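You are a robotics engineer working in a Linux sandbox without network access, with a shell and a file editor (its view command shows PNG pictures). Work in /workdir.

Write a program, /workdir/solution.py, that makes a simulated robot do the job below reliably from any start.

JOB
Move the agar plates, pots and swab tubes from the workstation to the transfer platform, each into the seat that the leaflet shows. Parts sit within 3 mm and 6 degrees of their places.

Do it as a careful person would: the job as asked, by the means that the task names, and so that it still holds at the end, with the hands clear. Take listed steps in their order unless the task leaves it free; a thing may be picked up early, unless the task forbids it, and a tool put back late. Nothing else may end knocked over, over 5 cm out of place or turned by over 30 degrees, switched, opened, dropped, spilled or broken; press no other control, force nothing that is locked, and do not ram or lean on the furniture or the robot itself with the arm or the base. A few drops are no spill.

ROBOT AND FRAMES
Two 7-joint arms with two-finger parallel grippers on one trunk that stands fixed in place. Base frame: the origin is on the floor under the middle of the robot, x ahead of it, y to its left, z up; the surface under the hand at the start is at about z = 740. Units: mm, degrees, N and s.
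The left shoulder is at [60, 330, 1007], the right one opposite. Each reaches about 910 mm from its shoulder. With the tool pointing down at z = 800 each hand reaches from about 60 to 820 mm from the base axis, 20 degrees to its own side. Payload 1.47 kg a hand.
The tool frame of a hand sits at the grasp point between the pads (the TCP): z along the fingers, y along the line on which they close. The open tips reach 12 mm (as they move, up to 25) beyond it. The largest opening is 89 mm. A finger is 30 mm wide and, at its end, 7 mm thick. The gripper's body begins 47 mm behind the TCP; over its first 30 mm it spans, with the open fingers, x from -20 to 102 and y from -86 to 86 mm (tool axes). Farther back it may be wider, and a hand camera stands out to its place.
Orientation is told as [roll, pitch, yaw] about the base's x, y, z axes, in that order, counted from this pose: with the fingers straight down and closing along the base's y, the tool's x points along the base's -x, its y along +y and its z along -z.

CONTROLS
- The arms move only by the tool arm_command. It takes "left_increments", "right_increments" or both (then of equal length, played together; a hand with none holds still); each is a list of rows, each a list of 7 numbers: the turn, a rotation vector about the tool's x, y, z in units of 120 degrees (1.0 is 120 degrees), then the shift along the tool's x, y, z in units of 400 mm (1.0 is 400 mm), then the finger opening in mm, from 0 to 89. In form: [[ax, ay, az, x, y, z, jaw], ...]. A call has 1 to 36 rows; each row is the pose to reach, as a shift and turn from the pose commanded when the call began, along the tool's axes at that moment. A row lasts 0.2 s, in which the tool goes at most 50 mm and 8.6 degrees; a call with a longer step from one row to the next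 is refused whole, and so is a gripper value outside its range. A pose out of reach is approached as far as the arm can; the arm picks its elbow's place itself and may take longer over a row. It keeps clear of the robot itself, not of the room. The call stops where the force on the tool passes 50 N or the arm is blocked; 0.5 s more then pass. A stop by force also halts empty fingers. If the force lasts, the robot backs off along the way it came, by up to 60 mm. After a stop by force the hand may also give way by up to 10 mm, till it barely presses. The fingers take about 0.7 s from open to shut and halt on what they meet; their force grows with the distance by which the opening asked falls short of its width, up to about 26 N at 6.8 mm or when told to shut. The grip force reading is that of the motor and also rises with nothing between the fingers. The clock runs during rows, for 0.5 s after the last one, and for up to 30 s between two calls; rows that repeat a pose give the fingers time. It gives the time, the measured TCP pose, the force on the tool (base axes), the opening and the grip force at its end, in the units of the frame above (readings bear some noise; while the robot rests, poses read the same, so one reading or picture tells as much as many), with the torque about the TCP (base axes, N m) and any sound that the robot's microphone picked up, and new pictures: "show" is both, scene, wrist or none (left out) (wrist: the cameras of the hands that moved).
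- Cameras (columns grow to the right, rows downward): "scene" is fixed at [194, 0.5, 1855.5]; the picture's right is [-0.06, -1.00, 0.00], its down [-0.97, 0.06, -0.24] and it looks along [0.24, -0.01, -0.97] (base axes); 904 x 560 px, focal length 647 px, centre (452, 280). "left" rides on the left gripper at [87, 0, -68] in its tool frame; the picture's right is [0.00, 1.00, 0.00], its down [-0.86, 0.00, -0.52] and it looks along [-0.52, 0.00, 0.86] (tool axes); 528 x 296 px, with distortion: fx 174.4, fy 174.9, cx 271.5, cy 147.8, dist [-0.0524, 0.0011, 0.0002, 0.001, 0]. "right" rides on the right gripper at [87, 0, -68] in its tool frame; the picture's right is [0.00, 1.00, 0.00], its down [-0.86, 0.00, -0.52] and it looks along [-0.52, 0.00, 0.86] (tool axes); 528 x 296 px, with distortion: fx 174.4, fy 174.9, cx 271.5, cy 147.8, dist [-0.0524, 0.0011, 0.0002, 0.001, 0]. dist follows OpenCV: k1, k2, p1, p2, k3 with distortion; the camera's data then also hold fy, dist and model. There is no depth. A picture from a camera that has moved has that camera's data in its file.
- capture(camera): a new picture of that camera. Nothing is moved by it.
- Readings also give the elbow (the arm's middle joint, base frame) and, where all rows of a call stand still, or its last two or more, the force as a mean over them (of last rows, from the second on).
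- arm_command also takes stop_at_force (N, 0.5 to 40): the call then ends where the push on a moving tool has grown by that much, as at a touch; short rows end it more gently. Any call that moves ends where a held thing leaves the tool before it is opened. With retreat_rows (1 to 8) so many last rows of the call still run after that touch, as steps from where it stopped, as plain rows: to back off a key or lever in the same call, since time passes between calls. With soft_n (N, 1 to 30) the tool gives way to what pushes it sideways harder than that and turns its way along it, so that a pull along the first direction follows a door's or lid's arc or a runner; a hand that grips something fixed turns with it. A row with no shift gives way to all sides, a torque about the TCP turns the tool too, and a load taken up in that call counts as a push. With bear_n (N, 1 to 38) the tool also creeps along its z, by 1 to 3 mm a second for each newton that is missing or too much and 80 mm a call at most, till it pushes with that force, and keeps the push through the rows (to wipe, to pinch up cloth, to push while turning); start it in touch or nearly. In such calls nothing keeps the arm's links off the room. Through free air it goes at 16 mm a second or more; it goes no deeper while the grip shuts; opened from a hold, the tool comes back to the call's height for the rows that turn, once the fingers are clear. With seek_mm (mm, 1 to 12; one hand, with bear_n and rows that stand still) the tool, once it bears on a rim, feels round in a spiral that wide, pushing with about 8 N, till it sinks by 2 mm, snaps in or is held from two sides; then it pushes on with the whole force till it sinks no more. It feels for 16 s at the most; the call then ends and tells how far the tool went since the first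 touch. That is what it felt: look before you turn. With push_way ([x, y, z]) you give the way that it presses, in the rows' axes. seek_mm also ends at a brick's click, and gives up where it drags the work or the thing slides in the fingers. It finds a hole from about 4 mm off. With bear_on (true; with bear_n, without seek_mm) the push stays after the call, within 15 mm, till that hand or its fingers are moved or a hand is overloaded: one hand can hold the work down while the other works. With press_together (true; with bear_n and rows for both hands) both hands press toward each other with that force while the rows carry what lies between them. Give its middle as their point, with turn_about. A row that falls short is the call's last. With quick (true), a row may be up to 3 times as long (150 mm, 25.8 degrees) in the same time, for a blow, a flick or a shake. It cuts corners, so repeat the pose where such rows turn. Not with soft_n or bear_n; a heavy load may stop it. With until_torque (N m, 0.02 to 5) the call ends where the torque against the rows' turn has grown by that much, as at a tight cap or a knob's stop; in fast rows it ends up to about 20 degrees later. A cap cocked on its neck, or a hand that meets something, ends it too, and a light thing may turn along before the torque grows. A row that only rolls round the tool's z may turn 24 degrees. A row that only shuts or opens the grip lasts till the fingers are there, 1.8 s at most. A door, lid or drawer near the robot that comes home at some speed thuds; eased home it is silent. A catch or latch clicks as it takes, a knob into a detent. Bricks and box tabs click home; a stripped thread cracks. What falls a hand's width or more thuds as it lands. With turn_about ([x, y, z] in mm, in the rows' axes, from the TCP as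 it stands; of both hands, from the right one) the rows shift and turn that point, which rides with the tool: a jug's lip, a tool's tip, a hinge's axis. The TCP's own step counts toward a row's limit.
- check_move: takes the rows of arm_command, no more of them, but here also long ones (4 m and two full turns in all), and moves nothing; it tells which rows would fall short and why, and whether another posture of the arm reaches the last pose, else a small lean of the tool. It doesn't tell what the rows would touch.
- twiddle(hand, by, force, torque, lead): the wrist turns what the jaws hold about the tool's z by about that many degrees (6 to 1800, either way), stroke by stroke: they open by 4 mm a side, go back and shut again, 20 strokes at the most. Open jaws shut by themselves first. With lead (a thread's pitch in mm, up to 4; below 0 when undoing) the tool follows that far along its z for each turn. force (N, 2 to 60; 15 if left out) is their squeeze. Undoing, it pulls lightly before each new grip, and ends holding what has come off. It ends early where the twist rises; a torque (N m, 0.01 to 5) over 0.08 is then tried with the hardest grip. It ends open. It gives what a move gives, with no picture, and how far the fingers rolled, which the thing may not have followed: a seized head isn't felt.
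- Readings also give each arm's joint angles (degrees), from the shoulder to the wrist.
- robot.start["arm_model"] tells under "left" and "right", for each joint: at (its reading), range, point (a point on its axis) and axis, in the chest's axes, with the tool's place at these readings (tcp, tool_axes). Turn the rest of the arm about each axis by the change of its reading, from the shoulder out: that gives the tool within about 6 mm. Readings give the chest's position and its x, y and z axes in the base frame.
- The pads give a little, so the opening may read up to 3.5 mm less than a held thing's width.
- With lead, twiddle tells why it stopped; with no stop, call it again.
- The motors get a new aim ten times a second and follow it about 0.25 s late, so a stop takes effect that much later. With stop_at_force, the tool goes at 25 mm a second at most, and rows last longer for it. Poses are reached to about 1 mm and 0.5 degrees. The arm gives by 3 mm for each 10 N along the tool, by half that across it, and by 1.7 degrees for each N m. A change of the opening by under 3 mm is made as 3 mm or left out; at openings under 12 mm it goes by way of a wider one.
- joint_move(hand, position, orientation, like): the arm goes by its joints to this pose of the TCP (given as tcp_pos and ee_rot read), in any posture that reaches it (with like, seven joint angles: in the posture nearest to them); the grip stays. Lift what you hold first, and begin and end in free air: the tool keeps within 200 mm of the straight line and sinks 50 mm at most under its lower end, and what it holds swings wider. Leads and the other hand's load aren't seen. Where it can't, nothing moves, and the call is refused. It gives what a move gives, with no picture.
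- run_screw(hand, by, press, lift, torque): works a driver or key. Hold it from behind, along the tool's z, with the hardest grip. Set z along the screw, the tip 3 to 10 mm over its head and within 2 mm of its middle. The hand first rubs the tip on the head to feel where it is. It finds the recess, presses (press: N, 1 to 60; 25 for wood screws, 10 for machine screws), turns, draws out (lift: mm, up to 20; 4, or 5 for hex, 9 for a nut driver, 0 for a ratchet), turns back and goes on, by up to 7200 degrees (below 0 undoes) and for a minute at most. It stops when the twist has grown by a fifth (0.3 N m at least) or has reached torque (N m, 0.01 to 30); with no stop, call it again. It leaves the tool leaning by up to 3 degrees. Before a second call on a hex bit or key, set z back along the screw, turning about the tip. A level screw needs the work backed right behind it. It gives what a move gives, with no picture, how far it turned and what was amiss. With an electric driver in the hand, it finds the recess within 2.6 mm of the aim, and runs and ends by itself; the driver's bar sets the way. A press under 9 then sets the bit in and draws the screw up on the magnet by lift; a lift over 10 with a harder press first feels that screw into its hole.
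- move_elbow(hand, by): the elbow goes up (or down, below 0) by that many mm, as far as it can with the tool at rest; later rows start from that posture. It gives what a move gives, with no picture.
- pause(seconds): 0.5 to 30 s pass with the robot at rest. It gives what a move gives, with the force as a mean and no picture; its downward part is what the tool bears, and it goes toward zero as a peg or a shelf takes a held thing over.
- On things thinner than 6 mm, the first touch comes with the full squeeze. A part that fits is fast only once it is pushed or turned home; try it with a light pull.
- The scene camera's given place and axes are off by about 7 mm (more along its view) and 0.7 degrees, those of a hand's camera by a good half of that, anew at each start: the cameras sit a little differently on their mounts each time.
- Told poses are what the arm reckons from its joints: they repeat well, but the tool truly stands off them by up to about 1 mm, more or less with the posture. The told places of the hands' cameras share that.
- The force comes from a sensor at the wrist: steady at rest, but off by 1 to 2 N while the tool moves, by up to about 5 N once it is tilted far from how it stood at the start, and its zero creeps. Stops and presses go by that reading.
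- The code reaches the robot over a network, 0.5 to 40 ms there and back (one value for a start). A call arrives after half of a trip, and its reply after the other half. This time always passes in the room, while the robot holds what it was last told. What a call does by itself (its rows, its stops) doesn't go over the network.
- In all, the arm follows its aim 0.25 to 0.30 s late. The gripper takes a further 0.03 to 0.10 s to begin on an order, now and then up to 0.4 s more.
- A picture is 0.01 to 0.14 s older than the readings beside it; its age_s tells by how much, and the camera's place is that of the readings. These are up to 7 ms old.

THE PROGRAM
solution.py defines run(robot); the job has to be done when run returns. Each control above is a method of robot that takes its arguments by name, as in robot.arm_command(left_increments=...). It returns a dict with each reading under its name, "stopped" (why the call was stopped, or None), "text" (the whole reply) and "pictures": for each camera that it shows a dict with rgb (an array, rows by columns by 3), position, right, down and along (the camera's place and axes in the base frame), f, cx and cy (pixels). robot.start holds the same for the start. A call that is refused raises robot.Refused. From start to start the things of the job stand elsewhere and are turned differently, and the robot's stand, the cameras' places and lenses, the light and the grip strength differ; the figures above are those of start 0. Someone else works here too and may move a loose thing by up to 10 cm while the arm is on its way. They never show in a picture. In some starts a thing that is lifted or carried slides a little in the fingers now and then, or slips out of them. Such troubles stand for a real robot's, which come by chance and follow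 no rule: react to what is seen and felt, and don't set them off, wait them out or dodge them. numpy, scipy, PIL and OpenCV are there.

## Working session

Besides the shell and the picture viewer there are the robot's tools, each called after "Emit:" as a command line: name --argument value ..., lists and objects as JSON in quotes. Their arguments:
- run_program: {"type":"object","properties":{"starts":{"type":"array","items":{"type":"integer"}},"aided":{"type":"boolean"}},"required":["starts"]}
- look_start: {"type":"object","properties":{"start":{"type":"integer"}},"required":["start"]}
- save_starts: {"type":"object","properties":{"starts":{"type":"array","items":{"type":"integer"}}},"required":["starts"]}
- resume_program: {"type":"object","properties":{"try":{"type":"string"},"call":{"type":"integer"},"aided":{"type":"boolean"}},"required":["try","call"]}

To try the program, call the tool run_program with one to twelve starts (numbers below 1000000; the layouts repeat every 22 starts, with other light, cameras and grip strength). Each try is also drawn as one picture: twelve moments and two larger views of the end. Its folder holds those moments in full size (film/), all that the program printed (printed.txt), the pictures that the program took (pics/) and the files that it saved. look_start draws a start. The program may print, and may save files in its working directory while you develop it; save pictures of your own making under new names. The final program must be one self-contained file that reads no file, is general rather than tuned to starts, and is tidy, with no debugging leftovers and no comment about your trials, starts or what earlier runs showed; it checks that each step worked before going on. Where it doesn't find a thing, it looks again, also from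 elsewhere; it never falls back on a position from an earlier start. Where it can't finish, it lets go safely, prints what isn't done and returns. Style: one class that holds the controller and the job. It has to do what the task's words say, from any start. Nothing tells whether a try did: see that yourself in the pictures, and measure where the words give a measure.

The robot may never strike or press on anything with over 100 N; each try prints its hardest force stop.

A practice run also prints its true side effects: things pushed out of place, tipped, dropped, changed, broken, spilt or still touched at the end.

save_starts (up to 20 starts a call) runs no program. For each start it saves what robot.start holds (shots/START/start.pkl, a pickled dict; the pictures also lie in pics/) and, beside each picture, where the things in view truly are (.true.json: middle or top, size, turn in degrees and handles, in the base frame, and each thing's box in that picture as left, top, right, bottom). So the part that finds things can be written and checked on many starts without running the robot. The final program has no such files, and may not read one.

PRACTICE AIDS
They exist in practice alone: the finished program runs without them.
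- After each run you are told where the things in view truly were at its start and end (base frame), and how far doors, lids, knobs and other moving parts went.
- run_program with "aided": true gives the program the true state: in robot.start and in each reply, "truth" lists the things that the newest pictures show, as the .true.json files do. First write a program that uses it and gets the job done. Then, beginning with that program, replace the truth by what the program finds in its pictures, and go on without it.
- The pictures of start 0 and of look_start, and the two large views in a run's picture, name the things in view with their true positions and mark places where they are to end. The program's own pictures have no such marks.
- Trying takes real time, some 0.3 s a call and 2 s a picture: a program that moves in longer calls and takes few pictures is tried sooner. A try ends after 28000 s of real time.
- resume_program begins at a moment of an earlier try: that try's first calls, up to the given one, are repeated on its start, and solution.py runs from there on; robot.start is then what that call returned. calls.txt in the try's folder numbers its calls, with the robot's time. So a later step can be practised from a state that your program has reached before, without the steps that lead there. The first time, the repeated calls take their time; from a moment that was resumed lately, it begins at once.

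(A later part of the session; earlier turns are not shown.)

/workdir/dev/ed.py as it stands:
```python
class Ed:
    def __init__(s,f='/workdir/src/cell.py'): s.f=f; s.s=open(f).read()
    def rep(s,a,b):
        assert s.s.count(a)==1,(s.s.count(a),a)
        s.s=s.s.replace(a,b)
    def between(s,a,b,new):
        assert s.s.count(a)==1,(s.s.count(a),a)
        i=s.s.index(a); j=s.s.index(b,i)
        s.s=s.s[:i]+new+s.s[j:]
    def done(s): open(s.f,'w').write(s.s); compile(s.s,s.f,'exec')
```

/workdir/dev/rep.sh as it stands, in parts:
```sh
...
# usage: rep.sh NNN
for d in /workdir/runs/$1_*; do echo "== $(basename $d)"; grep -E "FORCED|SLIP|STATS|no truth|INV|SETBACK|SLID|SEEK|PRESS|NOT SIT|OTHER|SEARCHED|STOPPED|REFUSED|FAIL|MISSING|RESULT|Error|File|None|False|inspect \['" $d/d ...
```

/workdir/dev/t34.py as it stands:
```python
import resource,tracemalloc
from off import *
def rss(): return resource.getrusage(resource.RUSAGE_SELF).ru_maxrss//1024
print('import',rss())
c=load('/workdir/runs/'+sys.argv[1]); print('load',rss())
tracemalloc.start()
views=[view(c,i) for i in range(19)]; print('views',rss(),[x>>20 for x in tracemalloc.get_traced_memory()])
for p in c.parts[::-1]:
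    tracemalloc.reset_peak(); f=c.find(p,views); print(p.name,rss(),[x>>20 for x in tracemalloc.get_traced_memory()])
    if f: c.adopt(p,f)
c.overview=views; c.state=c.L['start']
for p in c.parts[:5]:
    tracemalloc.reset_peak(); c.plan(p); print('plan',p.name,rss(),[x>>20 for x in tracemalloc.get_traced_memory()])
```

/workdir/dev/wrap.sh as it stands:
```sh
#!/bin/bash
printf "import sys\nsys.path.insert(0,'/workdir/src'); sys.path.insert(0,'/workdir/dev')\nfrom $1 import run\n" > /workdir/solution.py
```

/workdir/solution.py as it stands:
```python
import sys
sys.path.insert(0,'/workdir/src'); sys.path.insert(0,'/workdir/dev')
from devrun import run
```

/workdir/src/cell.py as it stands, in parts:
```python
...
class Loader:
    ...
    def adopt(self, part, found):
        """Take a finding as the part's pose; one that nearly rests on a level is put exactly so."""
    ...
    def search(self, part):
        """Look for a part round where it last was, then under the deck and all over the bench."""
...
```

```bash
cd /workdir/dev; cat > /tmp/e.py <<'EOF'
from ed import Ed
e=Ed()
e.rep('''            if found:
                self.adopt(part, found)

    def survey(self):''','''            if found:
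                self.adopt(part, found)
            for view in views:
                view.tints.clear()

    def survey(self):''')
e.done()
EOF
PYTHONPATH=. python /tmp/e.py; sed -i 's/^    if f: c.adopt(p,f)$/    if f: c.adopt(p,f)\n    for v in views: v.tints.clear()/' t34.py; python t34.py 027_start93 | tail -7; cd ..; grep -v straighten runs/027_start101/dev.txt | sed -n '12,$p' | cut -c1-175 | grep -v -E "insert True|over rel" | sed -n 1,70p
```

```text
yellow agar plate 193 [58, 68]
purple agar plate 193 [58, 68]
plan purple agar plate 193 [47, 51]
plan yellow agar plate 193 [47, 52]
plan red agar plate 193 [47, 50]
plan brown agar plate 193 [47, 48]
plan blue pot 193 [47, 53]
[108 129s cpu104]    green swab tube: err [0.3 0.7 0.2] tilt 0/0 steady n5
[108 129s cpu104]    black swab tube: err [0.6 0.6 0.2] tilt 0/0 steady n5
[108 129s cpu104]    pink swab tube: err [0.2 0.5 0.2] tilt 0/0 steady n5
[108 129s cpu105] PLAN purple agar plate [882. 174. 740.] (('left', 35, (12, 57)), 'spin 170 merit 9.5 play 18', array([ 380., -180.,  740.]))
[117 142s cpu105]   sight 19 purple agar plate: err [ 1.3  0.1 -0.3] tilt 0/0 steady n5
[119 146s cpu105]   sight 20 purple agar plate: err [ 1.5 -0.1 -0.3] tilt 0/0 steady n5
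[122 153s cpu105] SLIP purple agar plate from [878. 174. 770.] at [878. 174. 806.] t 1.5 None
[122 153s cpu105] SETBACK the purple agar plate slipped out of the fingers
[123 153s cpu105] STOPPED arm_command stopped in row 1 (left hand): the held thing left the tool; the commanded pose is now the measured one
[123 154s cpu105] REACH FAIL left [-11. 728. 943.   0.  15. 180.] [-11. 833. 808.  -0.  35. 181.] [14. 69. -7. 50. 10. 27. -4.] the left hand was held up
[166 222s cpu108]   SEARCHED 25 purple agar plate: err [ 0.5 -0.4 -0.3] tilt 0/0 steady n3 [879.0, 169.0, 748.0]
[166 222s cpu109] PLAN purple agar plate [880. 169. 740.] (('left', 35, (12, 57)), 'spin 160 merit 5.0 play 18', array([ 380., -180.,  740.]))
[178 242s cpu110]   sight 26 purple agar plate: err [ 0.8 -0.8 -0.3] tilt 0/0 steady n3
[180 246s cpu111]   sight 27 purple agar plate: err [ 0.6 -0.6 -0.3] tilt 0/0 steady n3
[198 277s cpu112] PLAN purple agar plate [ 380. -179.  740.] (('right', 0, (12, 57)), 'spin 90 merit 10.2 play 18', 'seat')
[210 297s cpu112]   sight 29 purple agar plate: err [ 0.3  0.3 -0.3] tilt 0/0 steady n0
[212 300s cpu112]   sight 30 purple agar plate: err [ 0.  -0.1 -0.3] tilt 0/0 steady n0
[220 314s cpu112]    PRESS
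[224 320s cpu113] PLAN yellow agar plate [383. -30. 740.] (('right', 0, (12, 57)), 'spin 110 merit 11.0 play 18', 'seat')
[227 326s cpu113]   sight 33 yellow agar plate: err [ 0.1  0.2 -0.3] tilt 0/0 steady n5
[229 330s cpu113]   sight 34 yellow agar plate: err [ 0.4  0.7 -0.3] tilt 0/0 steady n5
[239 347s cpu114] PLAN red agar plate [602. 107. 746.] (('right', 0, (12, 57)), 'spin 210 merit 10.8 play 18', 'seat')
[245 357s cpu114]   sight 36 red agar plate: err [ 0.5  1.  -0.3] tilt 0/0 steady n5
[247 361s cpu115]   sight 37 red agar plate: err [ 0.4  0.6 -0.3] tilt 0/0 steady n5
[258 379s cpu117] PLAN brown agar plate [331. 243. 740.] (('right', 25, (12, 57)), 'spin 350 merit 5.5 play 18', 'seat')
[268 396s cpu117]   sight 39 brown agar plate: err [ 0.4  0.8 -0.3] tilt 0/0 steady n5
[270 400s cpu118]   sight 40 brown agar plate: err [ 0.5  0.6 -0.3] tilt 0/0 steady n5
[281 419s cpu118] PLAN blue pot [582. 257. 746.] (('right', 25, (64, 42)), 'spin 230 merit 10.9 play 18', 'seat')
[289 431s cpu118]   sight 42 blue pot: err [ 0.3 -0.3  0.2] tilt 0/0 steady n5
[291 435s cpu119]   sight 43 blue pot: err [ 0.6 -0.4  0.2] tilt 0/0 steady n5
[302 455s cpu120] PLAN orange pot [833.  67. 740.] (('left', 25, (64, 42)), 'spin 160 merit 9.1 play 18', array([ 380., -120.,  740.]))
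[315 478s cpu120]   sight 45 orange pot: err [ 0.  -0.3  0.2] tilt 0/0 steady n5
[317 483s cpu120]   sight 46 orange pot: err [ 0.  -0.5  0.2] tilt 0/0 steady n5
[331 509s cpu122] PLAN orange pot [ 381. -120.  740.] (('right', 0, (64, 42)), 'spin 100 merit 11.0 play 18', 'seat')
[348 536s cpu122]   sight 48 orange pot: err [-0.1  1.2  0.2] tilt 0/0 steady n0
[350 540s cpu122]   sight 49 orange pot: err [-0.3  1.2  0.2] tilt 0/0 steady n0
[360 557s cpu123] PLAN green pot [593. 374. 740.] (('left', 0, (64, 42)), 'spin 70 merit 11.0 play 18', array([ 380., -120.,  740.]))
[365 569s cpu123]   sight 51 green pot: err [0.1 0.6 0.2] tilt 0/0 steady n5
[367 573s cpu123]   sight 52 green pot: err [-0.2  0.1  0.2] tilt 0/0 steady n5
[372 582s cpu124] STOPPED arm_command stopped in row 8 (left hand): the held thing left the tool; the commanded pose is now the measured one
[372 584s cpu124] SLIP green pot from [593. 373. 816.] at [535.  64. 911.] t 6.2 stopped in row 8
[372 584s cpu124] SETBACK the green pot slipped out of the fingers
[373 584s cpu124] STOPPED arm_command stopped in row 1 (left hand): the held thing left the tool; the commanded pose is now the measured one
[373 585s cpu124] REACH FAIL left [-29. 490. 943.   0.  15. 180.] [-29. 545. 912.   0.  -0.  65.] [  20.   17.   10.  104.   -4.   59. -112.] the left hand was held up
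[423 668s cpu127]   SEARCHED 58 green pot: err [ 1.7 -3.5 -4.5] tilt 95/92 ASKEW n2 [526.0, 5.0, 762.0]
[423 668s cpu128] PLAN green pot [503.  27. 760.] (('right', 90, (12, 37)), 'spin 144 merit 8.7 play 18', array([ 382., -155.,  761.]))
[426 676s cpu129]   sight 59 green pot: err [ 1.7 -3.5 -4.5] tilt 95/92 ASKEW n2
[428 680s cpu129]   sight 60 green pot: err [ 1.7 -3.5 -4.5] tilt 95/92 ASKEW n2
[438 697s cpu129] STOPPED arm_command stopped in row 4 (right hand): the held thing left the tool; the commanded pose is now the measured one
[438 699s cpu129] SLIP green pot from [511.  17. 773.] at [ 398. -110.  814.] t 14.0 stopped in row 4
[438 699s cpu129] SETBACK the green pot slipped out of the fingers
[466 736s cpu132]   SEARCHED 65 green pot: err [ 0.2  1.2 -0.3] tilt 86/86 steady n5 [393.0, -107.0, 759.0]
[466 736s cpu132] PLAN green pot [ 378. -138.  756.] (('right', 60, (64, 42)), 'spin 244 merit 10.6 play 18', array([ 380., -120.,  740.]))
[475 751s cpu133]   sight 66 green pot: err [ 0.5  1.2 -0.3] tilt 86/86 steady n5
[477 755s cpu133]   sight 67 green pot: err [ 0.3 -0.  -0.3] tilt 86/86 steady n5
[495 780s cpu134] PLAN green pot [ 381. -119.  740.] (('right', 0, (64, 42)), 'spin 100 merit 11.0 play 18', 'seat')
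[516 809s cpu134]   sight 69 green pot: err [-0.3  1.4  0.2] tilt 0/0 steady n0
[518 813s cpu134]   sight 70 green pot: err [-0.3  1.2  0.2] tilt 0/0 steady n0
[528 830s cpu136] PLAN green swab tube [729. 101. 746.] (('right', 25, (76, 15)), 'spin 200 merit 10.5 play 18', 'seat')
[534 840s cpu136]   sight 72 green swab tube: err [-1.   0.5  0.2] tilt 0/0 steady n5
[536 844s cpu136]   sight 73 green swab tube: err [-0.5  0.4  0.2] tilt 0/0 steady n5
[550 869s cpu136]    SEEK
[554 877s cpu137] PLAN black swab tube [730. 146. 746.] (('right', 35, (76, 15)), 'spin 220 merit 10.7 play 18', 'seat')
[561 889s cpu137]   sight 76 black swab tube: err [-0.2  0.3  0.2] tilt 0/0 steady n5
[563 892s cpu137]   sight 77 black swab tube: err [-1.6 -1.   0.2] tilt 0/0 steady n5
[583 922s cpu138]    SEEK
[587 931s cpu138] PLAN pink swab tube [729.  56. 746.] (('right', 15, (76, 15)), 'spin 210 merit 9.6 play 18', 'seat')
[596 945s cpu139]   sight 80 pink swab tube: err [-0.7  0.5  0.2] tilt 0/0 steady n5
[598 950s cpu139]   sight 81 pink swab tube: err [-0.1  0.4  0.2] tilt 0/0 steady n5
[622 993s cpu141] inspect []
```

```bash
cd /workdir/dev; cat exp3.py; cat exp5.py; cat cfg.json
```

```text
from devrun import *
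import json,os
CFG=json.load(open('/workdir/dev/cfg.json'))
class X(Dev):
    rng=np.random.default_rng(); armed=None
    def reach(s,hand,place,axes,width=None):
        l=s.load; s.armed=None
        if l and l.hand==hand and getattr(l.part,'forced',0)<CFG.get('n',1) and s.rng.random()<CFG['p'][KINDS.index(l.part.kind)]: s.armed=l
        try: super().reach(hand,place,axes,width)
        finally: s.armed=None
    def play(s,hand,places,axes,settle=0,**o):
        l=s.armed
        if l and len(places)>4 and s.rng.random()<0.45:
            k=int(s.rng.integers(2,min(len(places),35))); l.part.forced=getattr(l.part,'forced',0)+1
            rows=s.rows(hand,s.pose(hand),places[:k+1],axes[:k+1])
            for r in rows[-3:]: r[6]=l.width+7
            s.state=s.robot.arm_command(**{hand+'_increments':rows}); s.jaw[hand]=l.width+7
            s.load=None; l.part.dropped=True; s.lose(l.part,s.pose(hand)[0]); s.armed=None
            s.log('FORCED DROP',l.part.name,k,len(places),places[k].round())
            raise Setback('dropped')
        return super().play(hand,places,axes,settle,**o)
    def load_part(s,p):
        if p.colour in CFG.get('invert',[]) and p.kind is PLATE and not p.dropped:
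            for _ in range(4):
                p.inverted=True; s.pale=lambda *a: True
                for _ in range(3):
                    s.attempt(s.advance,p)
                    if s.load: s.put_back()
                    if p.foot is None: break
                del s.pale; s.attempt(s.search,p)
                if s.robot.truth[tname(p)]['tilt']>90: break
        super().load_part(p)
    def attempt(s,step,*a):
        try: step(*a)
        except Setback as e:
            if step!=s.advance: s.log('SETBACK2',e)
            return e
def run(robot):
    d=X(robot)
    try: d.run(); d.result()
    except Exception: d.log(traceback.format_exc())
    d.save()
import devrun
from devrun import *
import json
devrun.CAP=2300
CFG=json.load(open('/workdir/dev/cfg.json'))
ROUTES=dict(A=[(172,285,100),(-130,130,120),(-130,-95,120),(87,-95,120)],B=[(172,285,150),(87,-95,150)],C=[(172,285,110),(-15,150,98),(-15,-135,98)])
class X(Dev):
    rng=np.random.default_rng()
    def straighten(s,hand): Loader.straighten(s,hand)
    def rel(s,tag): pass
    def drop(s,p):
        p.seated=False; p.failures=[]; m=s.plan(p)
        if not m or not s.pick(m.load,m.pick): return False
        l=s.load
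        name=s.rng.choice(list(CFG['routes'])); pts=np.array(ROUTES[name],float); seg=np.linalg.norm(np.diff(pts,axis=0),axis=1); cum=np.r_[0,np.cumsum(seg)]
        for _ in range(30):
            d=s.rng.uniform(0,cum[-1]); i=np.searchsorted(cum,d)-1; way=(pts[i+1]-pts[i])/seg[i]; at=pts[i]+way*(d-cum[i]); moving=s.rng.random()<0.65
            so=s.obstacles(other_hand=s.parking('left')); st=s.best_stance(l,s.placed(s.platform,at),UP,so,(9,))
            if not st: continue
            places=st.place+np.outer(np.arange(-3,2)*42*moving,way); axes=np.array([st.axes]*5)
            if s.clearance('right',places,axes,s.hand_balls(l.width+9,l),so)>6: break
        else: return False
        s.travel('right',places[0],st.axes)
        rows=s.rows('right',s.pose('right'),places[1:],axes[1:])
        for r in rows[2:]: r[6]=l.width+9
        s.state=s.robot.arm_command(right_increments=rows); s.jaw['right']=l.width+9
        s.load=None; p.dropped=True; s.lose(p,s.pose('right')[0]); s.case=f'{name} {at.round().astype(int).tolist()} mv{int(moving)}'
        return True
    def adopt(s,p,f):
        super().adopt(p,f)
        if s.first is None: s.first=s.within(s.platform,[p.foot,p.foot+p.axis*p.kind.height]).round().astype(int).tolist()
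    first=None
    def go(s):
        s.survey()
        for p in s.parts: s.load_part(p)
        for p in s.parts[:6:-1]:
            while p.seated and s.robot.n<1500:
                n=s.robot.n
                try:
                    if not s.drop(p): s.log('CASE skipped'); s.first=0
                    else: s.first=None
                except Setback as e: s.log('CASE setback',e); s.first=0
                if s.load: s.put_back()
                s.load_part(p)
                if s.first!=0: s.log('CASE',s.case,'->',s.first,'OK' if p.seated else 'LOST',p.colour,s.robot.n-n)
def run(robot):
    d=X(robot)
    try: d.go()
    except Exception: d.log(traceback.format_exc()[-500:])
    d.save()
{"routes":"C"}
```

```bash
cd /workdir; sed -i 's/^ROUTES=dict(/ROUTES=dict(D=[(172,285,90),(-150,285,95),(-150,-95,98),(87,-95,110)],/' dev/exp5.py; echo '{"routes":"D"}' > dev/cfg.json; dev/wrap.sh exp5
```

```text
(no output)
```

Emit:
run_program --starts '[92,95,96,98,99,103]' --aided true

```text
start 92: the program ran to its end; ended at 2122 s after 1525 calls; force stops 0; side effects: none; picture: runs/028_start92/film.png
truly, at the start (base frame, mm): brown agar plate middle [551.0, 331.0, 748.0], turned -13.0 degrees; red agar plate middle [846.0, 122.0, 748.0], turned 0.0 degrees; yellow agar plate middle [460.0, 255.0, 751.0], turned 64.0 degrees; purple agar plate middle [588.0, 153.0, 754.0], turned -32.0 degrees; green-capped pot middle [651.0, -45.0, 779.0], turned -14.0 degrees; orange-capped pot middle [534.0, -11.0, 781.0], turned 112.0 degrees; blue-capped pot middle [780.0, 300.0, 775.0], turned -59.0 degrees; pink-capped swab tube middle [729.0, 5.0, 788.0], turned -90.0 degrees; black-capped swab tube middle [729.0, 95.0, 788.0], turned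 -90.0 degrees; green-capped swab tube middle [729.0, 50.0, 788.0], turned -90.0 degrees
truly, at the end (base frame, mm): brown agar plate middle [556.0, -117.0, 800.0], turned -84.0 degrees; red agar plate middle [556.0, -195.0, 800.0], turned 50.0 degrees; yellow agar plate middle [557.0, -273.0, 800.0], turned 7.0 degrees; purple agar plate middle [557.0, -352.0, 800.0], turned -73.0 degrees; green-capped pot middle [643.0, -108.0, 827.0], turned -1.0 degrees; orange-capped pot middle [644.0, -171.0, 827.0], turned 91.0 degrees; blue-capped pot middle [644.0, -235.0, 827.0], turned -133.0 degrees; pink-capped swab tube middle [644.0, -289.0, 834.0], turned 56.0 degrees; black-capped swab tube middle [645.0, -330.0, 834.0], turned -123.0 degrees; green-capped swab tube middle [645.0, -370.0, 834.0], turned -120.0 degrees; leaflet middle [832.0, -275.0, 873.0], turned -79.0 degrees; pen pot middle [909.0, -590.0, 789.0], turned -70.0 degrees

start 95: the program ran to its end; ended at 2225 s after 1568 calls; force stops 0; side effects: none; picture: runs/028_start95/film.png
truly, at the start (base frame, mm): brown agar plate middle [618.0, 65.0, 754.0], turned -94.0 degrees; red agar plate middle [883.0, 203.0, 748.0], turned 146.0 degrees; yellow agar plate middle [583.0, 162.0, 754.0], turned -61.0 degrees; purple agar plate middle [333.0, 232.0, 748.0], turned -51.0 degrees; green-capped pot middle [500.0, 347.0, 775.0], turned -144.0 degrees; orange-capped pot middle [647.0, 248.0, 781.0], turned 171.0 degrees; blue-capped pot middle [669.0, 149.0, 781.0], turned -21.0 degrees; pink-capped swab tube middle [729.0, 55.0, 788.0], turned -90.0 degrees; black-capped swab tube middle [729.0, 145.0, 788.0], turned -90.0 degrees; green-capped swab tube middle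 [729.0, 100.0, 788.0], turned -90.0 degrees
truly, at the end (base frame, mm): brown agar plate middle [556.0, -68.0, 800.0], turned -103.0 degrees; red agar plate middle [556.0, -145.0, 800.0], turned 13.0 degrees; yellow agar plate middle [557.0, -223.0, 800.0], turned -72.0 degrees; purple agar plate middle [557.0, -301.0, 800.0], turned -132.0 degrees; green-capped pot middle [644.0, -58.0, 827.0], turned -154.0 degrees; orange-capped pot middle [643.0, -121.0, 827.0], turned 1.0 degrees; blue-capped pot middle [644.0, -185.0, 827.0], turned -44.0 degrees; pink-capped swab tube middle [379.0, -29.0, 747.0], turned 18.0 degrees; black-capped swab tube middle [644.0, -280.0, 834.0], turned -35.0 degrees; green-capped swab tube middle [644.0, -319.0, 834.0], turned -110.0 degrees

start 96: the program ran to its end; ended at 2144 s after 1526 calls; force stops 0; side effects: none; picture: runs/028_start96/film.png
truly, at the start (base frame, mm): brown agar plate middle [614.0, 427.0, 748.0], turned 125.0 degrees; red agar plate middle [536.0, 121.0, 754.0], turned 78.0 degrees; yellow agar plate middle [389.0, 174.0, 748.0], turned 104.0 degrees; purple agar plate middle [533.0, 262.0, 754.0], turned -119.0 degrees; green-capped pot middle [823.0, 92.0, 775.0], turned -120.0 degrees; orange-capped pot middle [647.0, 186.0, 781.0], turned 38.0 degrees; blue-capped pot middle [748.0, 327.0, 781.0], turned -147.0 degrees; pink-capped swab tube middle [729.0, 105.0, 788.0], turned -90.0 degrees; black-capped swab tube middle [729.0, 195.0, 788.0], turned -90.0 degrees; green-capped swab tube middle [729.0, 150.0, 788.0], turned -90.0 degrees
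truly, at the end (base frame, mm): brown agar plate middle [556.0, -17.0, 800.0], turned 56.0 degrees; red agar plate middle [557.0, -96.0, 800.0], turned 57.0 degrees; yellow agar plate middle [558.0, -173.0, 800.0], turned 64.0 degrees; purple agar plate middle [558.0, -251.0, 800.0], turned -160.0 degrees; green-capped pot middle [645.0, -9.0, 827.0], turned 160.0 degrees; orange-capped pot middle [644.0, -72.0, 827.0], turned 48.0 degrees; blue-capped pot middle [644.0, -134.0, 827.0], turned 134.0 degrees; pink-capped swab tube middle [644.0, -190.0, 834.0], turned -173.0 degrees; black-capped swab tube middle [644.0, -230.0, 834.0], turned -133.0 degrees; green-capped swab tube middle [645.0, -270.0, 834.0], turned -130.0 degrees; leaflet middle [861.0, -172.0, 873.0], turned -94.0 degrees; pen pot middle [909.0, -490.0, 789.0], turned -70.0 degrees

start 98: the program ran to its end; ended at 2175 s after 1511 calls; force stops 0; side effects: none; picture: runs/028_start98/film.png
truly, at the start (base frame, mm): brown agar plate middle [413.0, -154.0, 748.0], turned 113.0 degrees; red agar plate middle [649.0, 335.0, 748.0], turned 41.0 degrees; yellow agar plate middle [514.0, 253.0, 751.0], turned -63.0 degrees; purple agar plate middle [464.0, -36.0, 748.0], turned 0.0 degrees; green-capped pot middle [606.0, 157.0, 781.0], turned 130.0 degrees; orange-capped pot middle [751.0, -161.0, 775.0], turned 78.0 degrees; blue-capped pot middle [671.0, 36.0, 781.0], turned -137.0 degrees; pink-capped swab tube middle [779.0, 5.0, 788.0], turned -90.0 degrees; black-capped swab tube middle [779.0, 95.0, 788.0], turned -90.0 degrees; green-capped swab tube middle [779.0, 50.0, 788.0], turned -90.0 degrees
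truly, at the end (base frame, mm): brown agar plate middle [607.0, -118.0, 800.0], turned 114.0 degrees; red agar plate middle [606.0, -196.0, 800.0], turned -30.0 degrees; yellow agar plate middle [606.0, -273.0, 800.0], turned -138.0 degrees; purple agar plate middle [606.0, -352.0, 800.0], turned -39.0 degrees; green-capped pot middle [694.0, -108.0, 827.0], turned 140.0 degrees; orange-capped pot middle [694.0, -172.0, 827.0], turned 79.0 degrees; blue-capped pot middle [694.0, -235.0, 827.0], turned -155.0 degrees; pink-capped swab tube middle [554.0, -116.0, 747.0], turned -5.0 degrees; black-capped swab tube middle [694.0, -330.0, 834.0], turned 76.0 degrees; green-capped swab tube middle [694.0, -370.0, 834.0], turned -111.0 degrees; leaflet middle [920.0, -206.0, 873.0], turned -93.0 degrees; pen pot middle [959.0, -590.0, 789.0], turned -70.0 degrees

start 99: the program ran to its end; ended at 2351 s after 1538 calls; force stops 0; side effects: tp swab pink on the floor; picture: runs/028_start99/film.png
truly, at the start (base frame, mm): brown agar plate middle [527.0, 31.0, 754.0], turned -45.0 degrees; red agar plate middle [676.0, 54.0, 754.0], turned 15.0 degrees; yellow agar plate middle [504.0, 129.0, 751.0], turned 12.0 degrees; purple agar plate middle [671.0, 287.0, 748.0], turned -10.0 degrees; green-capped pot middle [484.0, -175.0, 775.0], turned -135.0 degrees; orange-capped pot middle [763.0, 249.0, 775.0], turned -93.0 degrees; blue-capped pot middle [523.0, 275.0, 775.0], turned 53.0 degrees; pink-capped swab tube middle [779.0, -45.0, 788.0], turned -90.0 degrees; black-capped swab tube middle [779.0, 45.0, 788.0], turned -90.0 degrees; green-capped swab tube middle [779.0, 0.0, 788.0], turned -90.0 degrees
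truly, at the end (base frame, mm): brown agar plate middle [608.0, -168.0, 800.0], turned -83.0 degrees; red agar plate middle [608.0, -245.0, 800.0], turned -2.0 degrees; yellow agar plate middle [607.0, -323.0, 800.0], turned -32.0 degrees; purple agar plate middle [608.0, -401.0, 800.0], turned -111.0 degrees; green-capped pot middle [695.0, -158.0, 827.0], turned -135.0 degrees; orange-capped pot middle [694.0, -221.0, 827.0], turned -160.0 degrees; blue-capped pot middle [694.0, -284.0, 827.0], turned 7.0 degrees; pink-capped swab tube middle [-478.0, -734.0, 7.0], turned 90.0 degrees; black-capped swab tube middle [694.0, -379.0, 834.0], turned 32.0 degrees; green-capped swab tube middle [694.0, -419.0, 834.0], turned 65.0 degrees; leaflet middle [932.0, -293.0, 873.0], turned -89.0 degrees; pen pot middle [959.0, -640.0, 789.0], turned -70.0 degrees

start 103: the program ran to its end; ended at 2217 s after 1560 calls; force stops 0; side effects: none; picture: runs/028_start103/film.png
truly, at the start (base frame, mm): brown agar plate middle [494.0, -16.0, 754.0], turned -109.0 degrees; red agar plate middle [612.0, 93.0, 754.0], turned -81.0 degrees; yellow agar plate middle [341.0, -52.0, 748.0], turned -77.0 degrees; purple agar plate middle [335.0, 59.0, 748.0], turned 5.0 degrees; green-capped pot middle [880.0, 140.0, 775.0], turned 40.0 degrees; orange-capped pot middle [721.0, -146.0, 775.0], turned 80.0 degrees; blue-capped pot middle [691.0, 230.0, 781.0], turned 155.0 degrees; pink-capped swab tube middle [729.0, 5.0, 788.0], turned -90.0 degrees; black-capped swab tube middle [729.0, 95.0, 788.0], turned -90.0 degrees; green-capped swab tube middle [729.0, 50.0, 788.0], turned -90.0 degrees
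truly, at the end (base frame, mm): brown agar plate middle [556.0, -117.0, 800.0], turned -119.0 degrees; red agar plate middle [557.0, -196.0, 800.0], turned -101.0 degrees; yellow agar plate middle [558.0, -275.0, 800.0], turned -119.0 degrees; purple agar plate middle [557.0, -352.0, 800.0], turned -56.0 degrees; green-capped pot middle [643.0, -109.0, 827.0], turned 60.0 degrees; orange-capped pot middle [644.0, -171.0, 827.0], turned 81.0 degrees; blue-capped pot middle [644.0, -235.0, 827.0], turned -52.0 degrees; pink-capped swab tube middle [569.0, -317.0, 804.0], turned 103.0 degrees; black-capped swab tube middle [644.0, -329.0, 834.0], turned -11.0 degrees; green-capped swab tube middle [644.0, -369.0, 834.0], turned 33.0 degrees; leaflet middle [881.0, -193.0, 873.0], turned -90.0 degrees; pen pot middle [909.0, -590.0, 789.0], turned -70.0 degrees
```

```bash
cd /workdir; for d in runs/028_*; do echo == $d; grep CASE $d/dev.txt | sed 's/ cpu[0-9]*//; s/CASE D //' | cut -c1-120; done
```

```text
== runs/028_start103
[690 985s] [-150, 242, 95] mv1 -> [[-141, 243, 6], [-107, 165, 8]] OK pink 91
[801 1143s] [-150, 120, 96] mv0 -> [[-142, 126, 6], [-207, 71, 8]] OK pink 111
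[873 1233s] [-150, 74, 97] mv1 -> [[-149, 74, 6], [-149, -11, 8]] OK pink 72
[933 1314s] [-150, -1, 97] mv0 -> [[-155, -1, 0], [-155, -1, 85]] OK pink 60
[1022 1437s] [-150, 245, 95] mv1 -> [[-156, 250, 6], [-196, 175, 8]] OK pink 89
[1090 1522s] [-150, -32, 98] mv1 -> [[-149, -12, 6], [-134, -96, 8]] OK pink 68
[1162 1616s] [-150, 56, 97] mv1 -> [[-149, 43, 6], [-146, -42, 8]] OK pink 72
[1223 1696s] [-150, 91, 97] mv0 -> [[-150, 89, 0], [-150, 89, 85]] OK pink 61
[1284 1788s] [-101, 285, 94] mv0 -> [[-100, 284, 0], [-100, 284, 85]] OK pink 61
[1345 1873s] [42, -95, 108] mv0 -> [[57, -95, 52], [75, -96, 135]] LOST pink 61
[1352 1894s] CASE setback the fingers met something beside the black swab tube
[1560 2217s] [48, -95, 108] mv1 -> [[51, -192, 58], [47, -107, 60]] OK black 148
== runs/028_start92
[509 755s] [-147, 285, 95] mv1 -> [[-224, 298, 6], [-301, 333, 8]] OK pink 91
[608 877s] [-133, 285, 95] mv1 -> [[-122, 286, 6], [-206, 300, 8]] OK pink 99
[702 1015s] [-150, 117, 96] mv0 -> [[-146, 117, 6], [-63, 132, 8]] OK pink 94
[792 1138s] [-150, 145, 96] mv0 -> [[-148, 146, 6], [-66, 167, 8]] OK pink 90
[857 1230s] [26, 285, 92] mv0 -> [[26, 284, 6], [26, 284, 91]] OK pink 65
[940 1345s] [-150, 181, 96] mv1 -> [[-154, 173, 6], [-166, 88, 8]] OK pink 83
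[1042 1477s] [-44, 285, 93] mv1 -> [[-22, 289, 12], [-104, 312, 14]] OK pink 102
[1138 1613s] [-150, 10, 97] mv0 -> [[-155, 11, 6], [-73, -12, 8]] OK pink 96
[1248 1754s] [-141, 285, 95] mv1 -> [[-152, 281, 6], [-237, 275, 8]] OK pink 110
[1316 1844s] [-150, -80, 98] mv1 -> [[-137, -88, 6], [-111, -169, 8]] OK pink 68
[1422 1990s] [-150, 278, 95] mv1 -> [[-138, 269, 6], [-100, 193, 8]] OK pink 106
[1525 2122s] [-93, 285, 94] mv1 -> [[-117, 285, 6], [-202, 288, 8]] OK pink 103
== runs/028_start95
[788 1098s] [-150, 22, 97] mv1 -> [[-153, 42, 6], [-168, -42, 8]] OK pink 76
[875 1218s] [-150, 176, 96] mv0 -> [[-153, 176, 6], [-132, 258, 8]] OK pink 87
[977 1363s] [-23, 285, 93] mv0 -> [[-25, 286, 12], [60, 283, 14]] OK pink 102
[1049 1463s] [-87, 285, 94] mv0 -> [[-87, 286, 0], [-87, 286, 85]] OK pink 72
[1101 1533s] [-80, -95, 102] mv0 -> [[-76, -96, 0], [-76, -96, 85]] OK pink 52
[1189 1672s] [-81, -95, 101] mv1 -> [[-143, -97, 6], [-60, -118, 8]] OK pink 88
[1248 1749s] [-150, -15, 97] mv0 -> [[-149, -15, 0], [-149, -15, 85]] OK pink 59
[1568 2225s] [-141, -95, 98] mv1 -> [[-151, -94, 6], [-66, -91, 8]] LOST pink 320
== runs/028_start96
[505 771s] [-72, -95, 102] mv1 -> [[-180, -53, 6], [-113, 0, 8]] OK pink 91
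[595 892s] [-150, 73, 97] mv0 -> [[-150, 72, 6], [-65, 80, 8]] OK pink 90
[685 1017s] [-150, 3, 97] mv1 -> [[-157, 13, 6], [-185, -67, 8]] OK pink 90
[763 1116s] [-24, -95, 104] mv0 -> [[-92, -172, 6], [-105, -88, 8]] OK pink 78
[869 1262s] [-150, 150, 96] mv0 -> [[-146, 149, 6], [-63, 169, 8]] OK pink 106
[962 1382s] [-131, 285, 95] mv1 -> [[-114, 284, 6], [-199, 292, 8]] OK pink 93
[1054 1503s] [-150, -4, 97] mv0 -> [[-145, -6, 6], [-61, -18, 8]] OK pink 92
[1132 1596s] [-150, 69, 97] mv1 -> [[-151, 74, 6], [-144, -11, 8]] OK pink 78
[1237 1742s] [-150, 237, 95] mv1 -> [[-149, 241, 6], [-143, 157, 8]] OK pink 105
[1337 1880s] [-150, -91, 98] mv0 -> [[-145, -90, 6], [-227, -113, 8]] OK pink 100
[1435 2018s] [-141, -95, 98] mv1 -> [[-128, -111, 6], [-49, -142, 8]] OK pink 98
[1526 2144s] [-150, 11, 97] mv0 -> [[-142, 10, 6], [-57, 12, 8]] OK pink 91
== runs/028_start98
[545 840s] [-23, 285, 93] mv0 -> [[-16, 290, 12], [59, 329, 14]] OK pink 200
[674 1015s] [-150, 88, 97] mv1 -> [[-164, 104, 6], [-208, 31, 8]] OK pink 129
[767 1143s] [-150, 58, 97] mv0 -> [[-140, 55, 6], [-56, 44, 8]] OK pink 93
[824 1217s] [-135, -95, 99] mv0 -> [[-135, -96, 0], [-135, -96, 85]] OK pink 57
[926 1365s] [-150, 277, 95] mv1 -> [[-153, 296, 6], [-180, 216, 8]] OK pink 102
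[1003 1462s] [-150, 15, 97] mv1 -> [[-143, 19, 6], [-113, -61, 8]] OK pink 77
[1110 1606s] [-133, -95, 99] mv1 -> [[-139, -84, 6], [-59, -54, 8]] OK pink 107
[1226 1759s] [-150, 181, 96] mv1 -> [[-152, 209, 6], [-137, 125, 8]] LOST pink 116
[1313 1892s] [53, -95, 108] mv1 -> [[-2, -58, 75], [80, -70, 93]] OK black 87
[1404 2014s] [39, -95, 108] mv0 -> [[12, -93, 85], [97, -96, 87]] OK black 91
[1511 2175s] [-108, 285, 94] mv0 -> [[-111, 291, 12], [-26, 291, 13]] OK black 107
== runs/028_start99
[595 843s] [-150, -33, 98] mv1 -> [[-157, -39, 6], [-191, -117, 8]] OK pink 71
[968 1524s] [-58, -95, 103] mv1 -> None LOST pink 373
[1069 1670s] [-150, 220, 96] mv1 -> [[-151, 242, 6], [-173, 160, 8]] OK black 101
[1174 1817s] [-13, 285, 93] mv0 -> [[-22, 274, 13], [-107, 277, 11]] OK black 105
[1253 1916s] [-150, -19, 97] mv1 -> [[-148, 3, 6], [-130, -80, 8]] OK black 79
[1386 2140s] [-36, -95, 104] mv1 -> [[-299, -162, 6], [-280, -245, 8]] OK black 133
[1447 2221s] [-150, -26, 97] mv0 -> [[-149, -25, 0], [-149, -25, 85]] OK black 61
[1538 2351s] [-62, 285, 94] mv1 -> [[-60, 291, 14], [-141, 316, 6]] OK black 91
```

```bash
cd /workdir; f(){ awk -v a=$2 -v b=$3 '{n=substr($1,2)+0; if(n>=a&&n<=b) print}' runs/028_start$1/dev.txt | grep -v -E "insert True" | sed 's/ cpu[0-9]*//; s/swab tube//; s/err \[[^]]*\]//' | cut -c1-150; }; f 103 1285 1352; echo; f 95 1249 1568; echo; f 98 1111 1226
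```

```text
[1286 1790s]   sight 184 pink :  tilt 0/0 steady n0
[1288 1793s]   sight 185 pink :  tilt 0/0 steady n0
[1320 1834s]   SEARCHED 190 pink :  tilt 13/28 ASKEW n4 [614.0, -330.0, 836.0]
[1320 1834s] PLAN pink  [ 614. -329.  792.] None
[1320 1834s] SETBACK no way to take the pink  was found
[1345 1873s]   SEARCHED 195 pink :  tilt 13/28 ASKEW n4 [614.0, -330.0, 836.0]
[1345 1873s] PLAN pink  [ 612. -329.  792.] None
[1345 1873s] SETBACK no way to take the pink  was found
[1345 1873s] CASE D [42, -95, 108] mv0 -> [[57, -95, 52], [75, -96, 135]] LOST pink 61
[1345 1873s] PLAN black  [ 644. -330.  792.] (('right', 0, (76, 15)), 'spin 70 merit 11.0 play 18', 'seat')
[1347 1887s]   sight 196 black :  tilt 0/4 steady n0
[1350 1891s]   sight 197 black :  tilt 0/4 steady n0
[1352 1894s] CASE setback the fingers met something beside the black 
[1352 1894s] PLAN black  [ 647. -331.  792.] (('right', 0, (76, 15)), 'spin 60 merit 11.0 play 18', 'seat')

[1250 1751s]   sight 166 pink :  tilt 0/0 steady n0
[1252 1754s]   sight 167 pink :  tilt 0/0 steady n0
[1289 1803s]   SEARCHED 172 pink :  tilt 89/89 steady n5 [449.0, -277.0, 747.0]
[1289 1803s] PLAN pink  [ 405. -279.  746.] (('right', 90, (76, 15)), 'spin 182 merit 10.7 play 18', array([390., -71., 748.]))
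[1293 1814s]   sight 173 pink :  tilt 89/89 steady n5
[1295 1818s]   sight 174 pink :  tilt 89/89 steady n5
[1307 1836s] PLAN pink  [390. -69. 748.] (('right', 52, (76, 15)), 'spin 284 merit 10.0 play 18', 'seat')
[1312 1842s]   sight 176 pink :  tilt 90/89 steady n0
[1314 1846s]   sight 177 pink :  tilt 90/89 steady n0
[1317 1850s] STOPPED arm_command stopped in row 3 (right hand): the held thing left the tool; the commanded pose is now the measured one
[1317 1851s] SLIP pink  from [370.  13. 772.] at [371.  12. 808.] t 1.3 stopped in row 3
[1317 1851s] SETBACK the pink  slipped out of the fingers
[1356 1896s]   SEARCHED 182 pink :  tilt 89/89 steady n5 [380.0, -27.0, 747.0]
[1356 1896s] PLAN pink  [389. -67. 746.] (('right', 52, (76, 15)), 'spin 283 merit 6.0 play 18', 'seat')
[1369 1916s]   sight 183 pink :  tilt 89/89 steady n5
[1371 1919s]   sight 184 pink :  tilt 89/89 steady n5
[1374 1923s] STOPPED arm_command stopped in row 3 (right hand): the held thing left the tool; the commanded pose is now the measured one
[1374 1925s] SLIP pink  from [371.  12. 771.] at [371.  11. 807.] t 1.4 stopped in row 3
[1374 1925s] SETBACK the pink  slipped out of the fingers
[1419 1981s]   SEARCHED 189 pink :  tilt 89/89 steady n5 [379.0, -33.0, 747.0]
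[1419 1981s] PLAN pink  [390. -74. 746.] (('right', 90, (76, 15)), 'spin 286 merit 10.7 play 18', array([390., -71., 748.]))
[1427 1999s]   sight 190 pink :  tilt 89/89 steady n5
[1429 2002s]   sight 191 pink :  tilt 89/89 steady n5
[1437 2014s] PLAN pink  [389. -71. 748.] (('right', 90, (76, 15)), 'spin 283 merit 11.0 play 18', array([390., -71., 748.]))
[1440 2020s]   sight 193 pink :  tilt 90/89 steady n0
[1442 2023s]   sight 194 pink :  tilt 90/89 steady n0
[1450 2035s] PLAN pink  [391. -72. 748.] (('right', 90, (76, 15)), 'spin 283 merit 11.0 play 18', array([390., -71., 748.]))
[1453 2040s]   sight 196 pink :  tilt 90/89 steady n0
[1455 2043s]   sight 197 pink :  tilt 90/89 steady n0
[1463 2055s] PLAN pink  [391. -72. 748.] (('right', 90, (76, 15)), 'spin 283 merit 11.0 play 18', array([390., -71., 748.]))
[1466 2061s]   sight 199 pink :  tilt 90/89 steady n0
[1468 2064s]   sight 200 pink :  tilt 90/89 steady n0
[1476 2077s] PLAN pink  [390. -71. 748.] (('right', 90, (76, 15)), 'spin 283 merit 11.0 play 18', array([390., -71., 748.]))
[1479 2082s]   sight 202 pink :  tilt 90/89 steady n0
[1481 2085s]   sight 203 pink :  tilt 90/89 steady n0
[1489 2097s] PLAN pink  [390. -71. 748.] (('right', 90, (76, 15)), 'spin 283 merit 11.0 play 18', array([390., -71., 748.]))
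[1492 2103s]   sight 205 pink :  tilt 90/89 steady n0
[1494 2106s]   sight 206 pink :  tilt 90/89 steady n0
[1502 2118s] PLAN pink  [391. -71. 748.] (('right', 90, (76, 15)), 'spin 283 merit 11.0 play 18', array([390., -71., 748.]))
[1505 2124s]   sight 208 pink :  tilt 90/89 steady n0
[1507 2127s]   sight 209 pink :  tilt 90/89 steady n0
[1515 2139s] PLAN pink  [391. -71. 748.] (('right', 90, (76, 15)), 'spin 284 merit 11.0 play 18', array([390., -71., 748.]))
[1518 2145s]   sight 211 pink :  tilt 90/89 steady n0
[1520 2149s]   sight 212 pink :  tilt 90/89 steady n0
[1528 2160s] PLAN pink  [390. -71. 748.] (('right', 90, (76, 15)), 'spin 283 merit 11.0 play 18', array([390., -71., 748.]))
[1532 2167s]   sight 214 pink :  tilt 90/89 steady n0
[1534 2171s]   sight 215 pink :  tilt 90/89 steady n0
[1542 2183s] PLAN pink  [390. -72. 748.] (('right', 90, (76, 15)), 'spin 283 merit 11.0 play 18', array([390., -71., 748.]))
[1545 2189s]   sight 217 pink :  tilt 90/89 steady n0
[1547 2192s]   sight 218 pink :  tilt 90/89 steady n0
[1555 2204s] PLAN pink  [389. -71. 748.] (('right', 90, (76, 15)), 'spin 283 merit 11.0 play 18', array([390., -71., 748.]))
[1558 2210s]   sight 220 pink :  tilt 90/89 steady n0
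[1560 2213s]   sight 221 pink :  tilt 90/89 steady n0
[1568 2225s] CASE D [-141, -95, 98] mv1 -> [[-151, -94, 6], [-66, -91, 8]] LOST pink 320

[1117 1614s]   sight 166 pink :  tilt 0/0 steady n0
[1119 1618s]   sight 167 pink :  tilt 0/0 steady n0
[1155 1662s]   SEARCHED 172 pink :  tilt 89/89 steady n5 [463.0, -68.0, 747.0]
[1155 1662s] PLAN pink  [455. -26. 746.] (('right', 52, (76, 15)), 'spin 100 merit 8.6 play 18', 'seat')
[1161 1670s]   sight 173 pink :  tilt 89/89 steady n5
[1163 1674s]   sight 174 pink :  tilt 89/89 steady n5
[1172 1685s] STOPPED arm_command stopped in row 2 (right hand): the held thing left the tool; the commanded pose is now the measured one
[1172 1686s] SLIP pink  from [ 469. -106.  772.] at [ 568. -154.  977.] t 7.7 stopped in row 2
[1172 1686s] SETBACK the pink  slipped out of the fingers
[1198 1717s]   SEARCHED 179 pink :  tilt 89/89 steady n5 [554.0, -116.0, 747.0]
[1198 1717s] PLAN pink  [559. -73. 746.] None
[1198 1717s] SETBACK no way to take the pink  was found
[1226 1759s]   SEARCHED 184 pink :  tilt 89/89 steady n5 [554.0, -116.0, 747.0]
[1226 1759s] PLAN pink  [559. -73. 746.] None
[1226 1759s] SETBACK no way to take the pink  was found
[1226 1759s] CASE D [-150, 181, 96] mv1 -> [[-152, 209, 6], [-137, 125, 8]] LOST pink 116
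[1226 1759s] PLAN black  [ 694. -329.  792.] (('right', 0, (76, 15)), 'spin 70 merit 11.0 play 18', 'seat')
```

```bash
cd /workdir; cat > dev/st1.py <<'EOF'
import glob,re,collections
S=collections.defaultdict(list)
for d in sorted(glob.glob('/workdir/runs/02[3-9]_*')+glob.glob('/workdir/runs/03*')):
    try: L=[l for l in open(d+'/dev.txt') if 'straighten' not in l]
    except: continue
    for i,l in enumerate(L):
        m=re.search(r"PLAN \w+ ([a-z ]+) \[(.*?)\] \(\('(\w+)', (-?\d+), (.*?)\), 'spin",l)
        if not m: continue
        rest=[]
        for x in L[i+1:]:
            if 'PLAN' in x or 'CASE' in x: break
            rest.append(x)
        s=[x for x in rest if ' sight ' in x]
        if len(s)<2 or 'MISSING' in s[-1]: continue
        tilt=int(re.search(r'tilt (\d+)',s[-1])[1])
        if tilt<50: continue
        t=''.join(rest)
        if 'FORCED' in t: r='forced'
        elif 'SLIP' in t: r='slip@'+re.search(r' t ([\d.]+)',t[t.index('SLIP'):])[1]
        elif 'SETBACK' in t: r=re.search(r'SETBACK2? the (\w+ \w+)',t)[1]
        else: r='ok'+('-seek' if 'SEEK' in t else '')
        S[m[1],m[4],m[5]].append((r,d[-12:]))
for k in sorted(S): print(k,dict(collections.Counter(r for r,_ in S[k])))
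EOF
python dev/st1.py
```

```text
('pot', '-90', '(64, 42)') {'ok': 1}
('pot', '60', '(64, 42)') {'ok': 8, 'slip@7.2': 1, 'slip@10.0': 1, 'slip@4.0': 1, 'slip@8.0': 1}
('pot', '90', '(12, 37)') {'slip@14.0': 1}
('pot', '90', '(64, 42)') {'ok': 3}
('swab tube', '-65', '(14, 13)') {'ok': 1}
('swab tube', '-90', '(76, 15)') {'ok': 2}
('swab tube', '1', '0') {'ok': 1}
('swab tube', '115', '(14, 13)') {'ok': 1}
('swab tube', '52', '(76, 15)') {'ok': 51, 'ok-seek': 5, 'slip@1.3': 1, 'slip@1.4': 1, 'slip@1.2': 1, 'slip@5.7': 1, 'slip@7.7': 1}
('swab tube', '60', '(76, 15)') {'ok': 24, 'ok-seek': 5}
('swab tube', '68', '(76, 15)') {'ok': 2}
('swab tube', '90', '(14, 13)') {'ok': 1}
('swab tube', '90', '(42, 13)') {'ok': 8, 'slip@3.1': 1}
('swab tube', '90', '(76, 15)') {'ok': 46, 'slip@14.3': 1, 'slip@2.6': 1}
```

```bash
cd /workdir; echo "for k in sorted(S): print(k,[x for x in S[k] if 'slip' in x[0]])" >> dev/st1.py; python dev/st1.py | tail -14 | grep slip | cut -c1-260; grep -l "SLIP.*pot" runs/02[3-8]*/dev.txt | while read f; do echo == $f; grep -E "pot" $f | grep -E "PLAN|SLIP|FORCED|SEARCHED" | sed 's/ cpu[0-9]*//; s/merit.*//' | cut -c1-130 | grep -B2 SLIP; done 2>&1 | head -70
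```

```text
('pot', '60', '(64, 42)') [('slip@7.2', '/025_start87'), ('slip@10.0', '028_start103'), ('slip@4.0', '/028_start95'), ('slip@8.0', '/028_start95')]
('pot', '90', '(12, 37)') [('slip@14.0', '027_start101')]
('swab tube', '52', '(76, 15)') [('slip@1.3', '/028_start95'), ('slip@1.4', '/028_start95'), ('slip@1.2', '/028_start98'), ('slip@5.7', '/028_start98'), ('slip@7.7', '/028_start98')]
('swab tube', '90', '(42, 13)') [('slip@3.1', '/028_start98')]
('swab tube', '90', '(76, 15)') [('slip@14.3', '/025_start86'), ('slip@2.6', '/028_start98')]
== runs/024_start75/dev.txt
[298 433s] PLAN orange pot [707. -29. 740.] (('right', 15, (64, 42)), 'spin 200 
[320 466s] PLAN green pot [556. 192. 746.] (('right', 15, (64, 42)), 'spin 230 
[330 480s] SLIP green pot from [555. 190. 822.] at [606.  65. 898.] t 3.0 stopped in row 5
== runs/025_start86/dev.txt
[267 400s] PLAN blue pot [417. 131. 740.] (('right', 0, (64, 42)), 'spin 120 
[276 415s] SLIP blue pot from [415. 131. 816.] at [433. -27. 889.] t 4.0 stopped in row 6
== runs/025_start87/dev.txt
[232 358s] PLAN blue pot [378. -89. 739.] (('right', 0, (64, 42)), 'spin 100 
[251 389s] PLAN orange pot [911.  99. 739.] (('left', 55, (64, 42)), 'spin 150 
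[273 421s] SLIP orange pot from [902. 103. 810.] at [ 870.   76. 1046.] t 6.9 stopped in row 1
--
[384 567s] PLAN orange pot [640. 537. 756.] (('left', 90, (64, 42)), 'spin 204 
[407 604s] PLAN orange pot [ 383. -126.  760.] (('right', 60, (64, 42)), 'spin 275 
[433 641s] SLIP orange pot from [377. -55. 771.] at [377. -66. 844.] t 7.2 stopped in row 1
== runs/027_start101/dev.txt
[331 509s] PLAN orange pot [ 381. -120.  740.] (('right', 0, (64, 42)), 'spin 100 
[360 557s] PLAN green pot [593. 374. 740.] (('left', 0, (64, 42)), 'spin 70 
[372 584s] SLIP green pot from [593. 373. 816.] at [535.  64. 911.] t 6.2 stopped in row 8
[423 668s]   SEARCHED 58 green pot: err [ 1.7 -3.5 -4.5] tilt 95/92 ASKEW n2 [526.0, 5.0, 762.0]
[423 668s] PLAN green pot [503.  27. 760.] (('right', 90, (12, 37)), 'spin 144 
[438 699s] SLIP green pot from [511.  17. 773.] at [ 398. -110.  814.] t 14.0 stopped in row 4
== runs/028_start103/dev.txt
[182 270s] PLAN blue pot [691. 230. 746.] (('right', 35, (64, 42)), 'spin 220 
[198 294s] SLIP blue pot from [686. 224. 819.] at [ 425. -174.  904.] t 6.1 stopped in row 7
[221 321s]   SEARCHED 38 blue pot: err [ 0.4 -0.5 -0.5] tilt 86/86 steady n4 [298.0, -146.0, 759.0]
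[221 321s] PLAN blue pot [ 263. -145.  756.] (('right', 60, (64, 42)), 'spin 178 
[243 348s] SLIP blue pot from [ 331. -149.  772.] at [ 374. -140.  844.] t 10.0 stopped in row 4
== runs/028_start95/dev.txt
[242 350s] PLAN blue pot [668. 149. 746.] (('right', 15, (64, 42)), 'spin 220 
[262 381s] PLAN orange pot [646. 250. 746.] (('right', 35, (64, 42)), 'spin 220 
[277 404s] SLIP orange pot from [638. 244. 820.] at [467. 157. 872.] t 9.0 stopped in row 1
[318 450s]   SEARCHED 44 orange pot: err [-1.4  1.2  0.1] tilt 86/86 steady n5 [440.0, 156.0, 759.0]
[318 450s] PLAN orange pot [472. 170. 757.] (('right', 60, (64, 42)), 'spin 21 
[343 486s] SLIP orange pot from [409. 144. 772.] at [410. 122. 845.] t 4.0 stopped in row 1
--
[374 523s] PLAN orange pot [422. 140. 757.] (('right', 60, (64, 42)), 'spin 4 
[407 567s] PLAN orange pot [381. -30. 740.] (('right', 0, (64, 42)), 'spin 110 
[435 602s] SLIP orange pot from [378. -30. 816.] at [525. -48. 913.] t 3.6 stopped in row 5
[474 649s]   SEARCHED 60 orange pot: err [-1.7  1.7  0.1] tilt 86/86 steady n5 [451.0, 5.0, 759.0]
[474 649s] PLAN orange pot [466. -25. 757.] (('right', 60, (64, 42)), 'spin 298 
[497 683s] SLIP orange pot from [434.  35. 772.] at [415.   3. 844.] t 8.0 stopped in row 1
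== runs/028_start99/dev.txt
[270 389s] PLAN blue pot [523. 275. 740.] (('right', 15, (64, 42)), 'spin 230 
[290 421s] PLAN orange pot [764. 248. 740.] (('left', 15, (64, 42)), 'spin 170 
[306 446s] SLIP orange pot from [760. 248. 816.] at [653. 111. 852.] t 3.3 stopped in row 6
```

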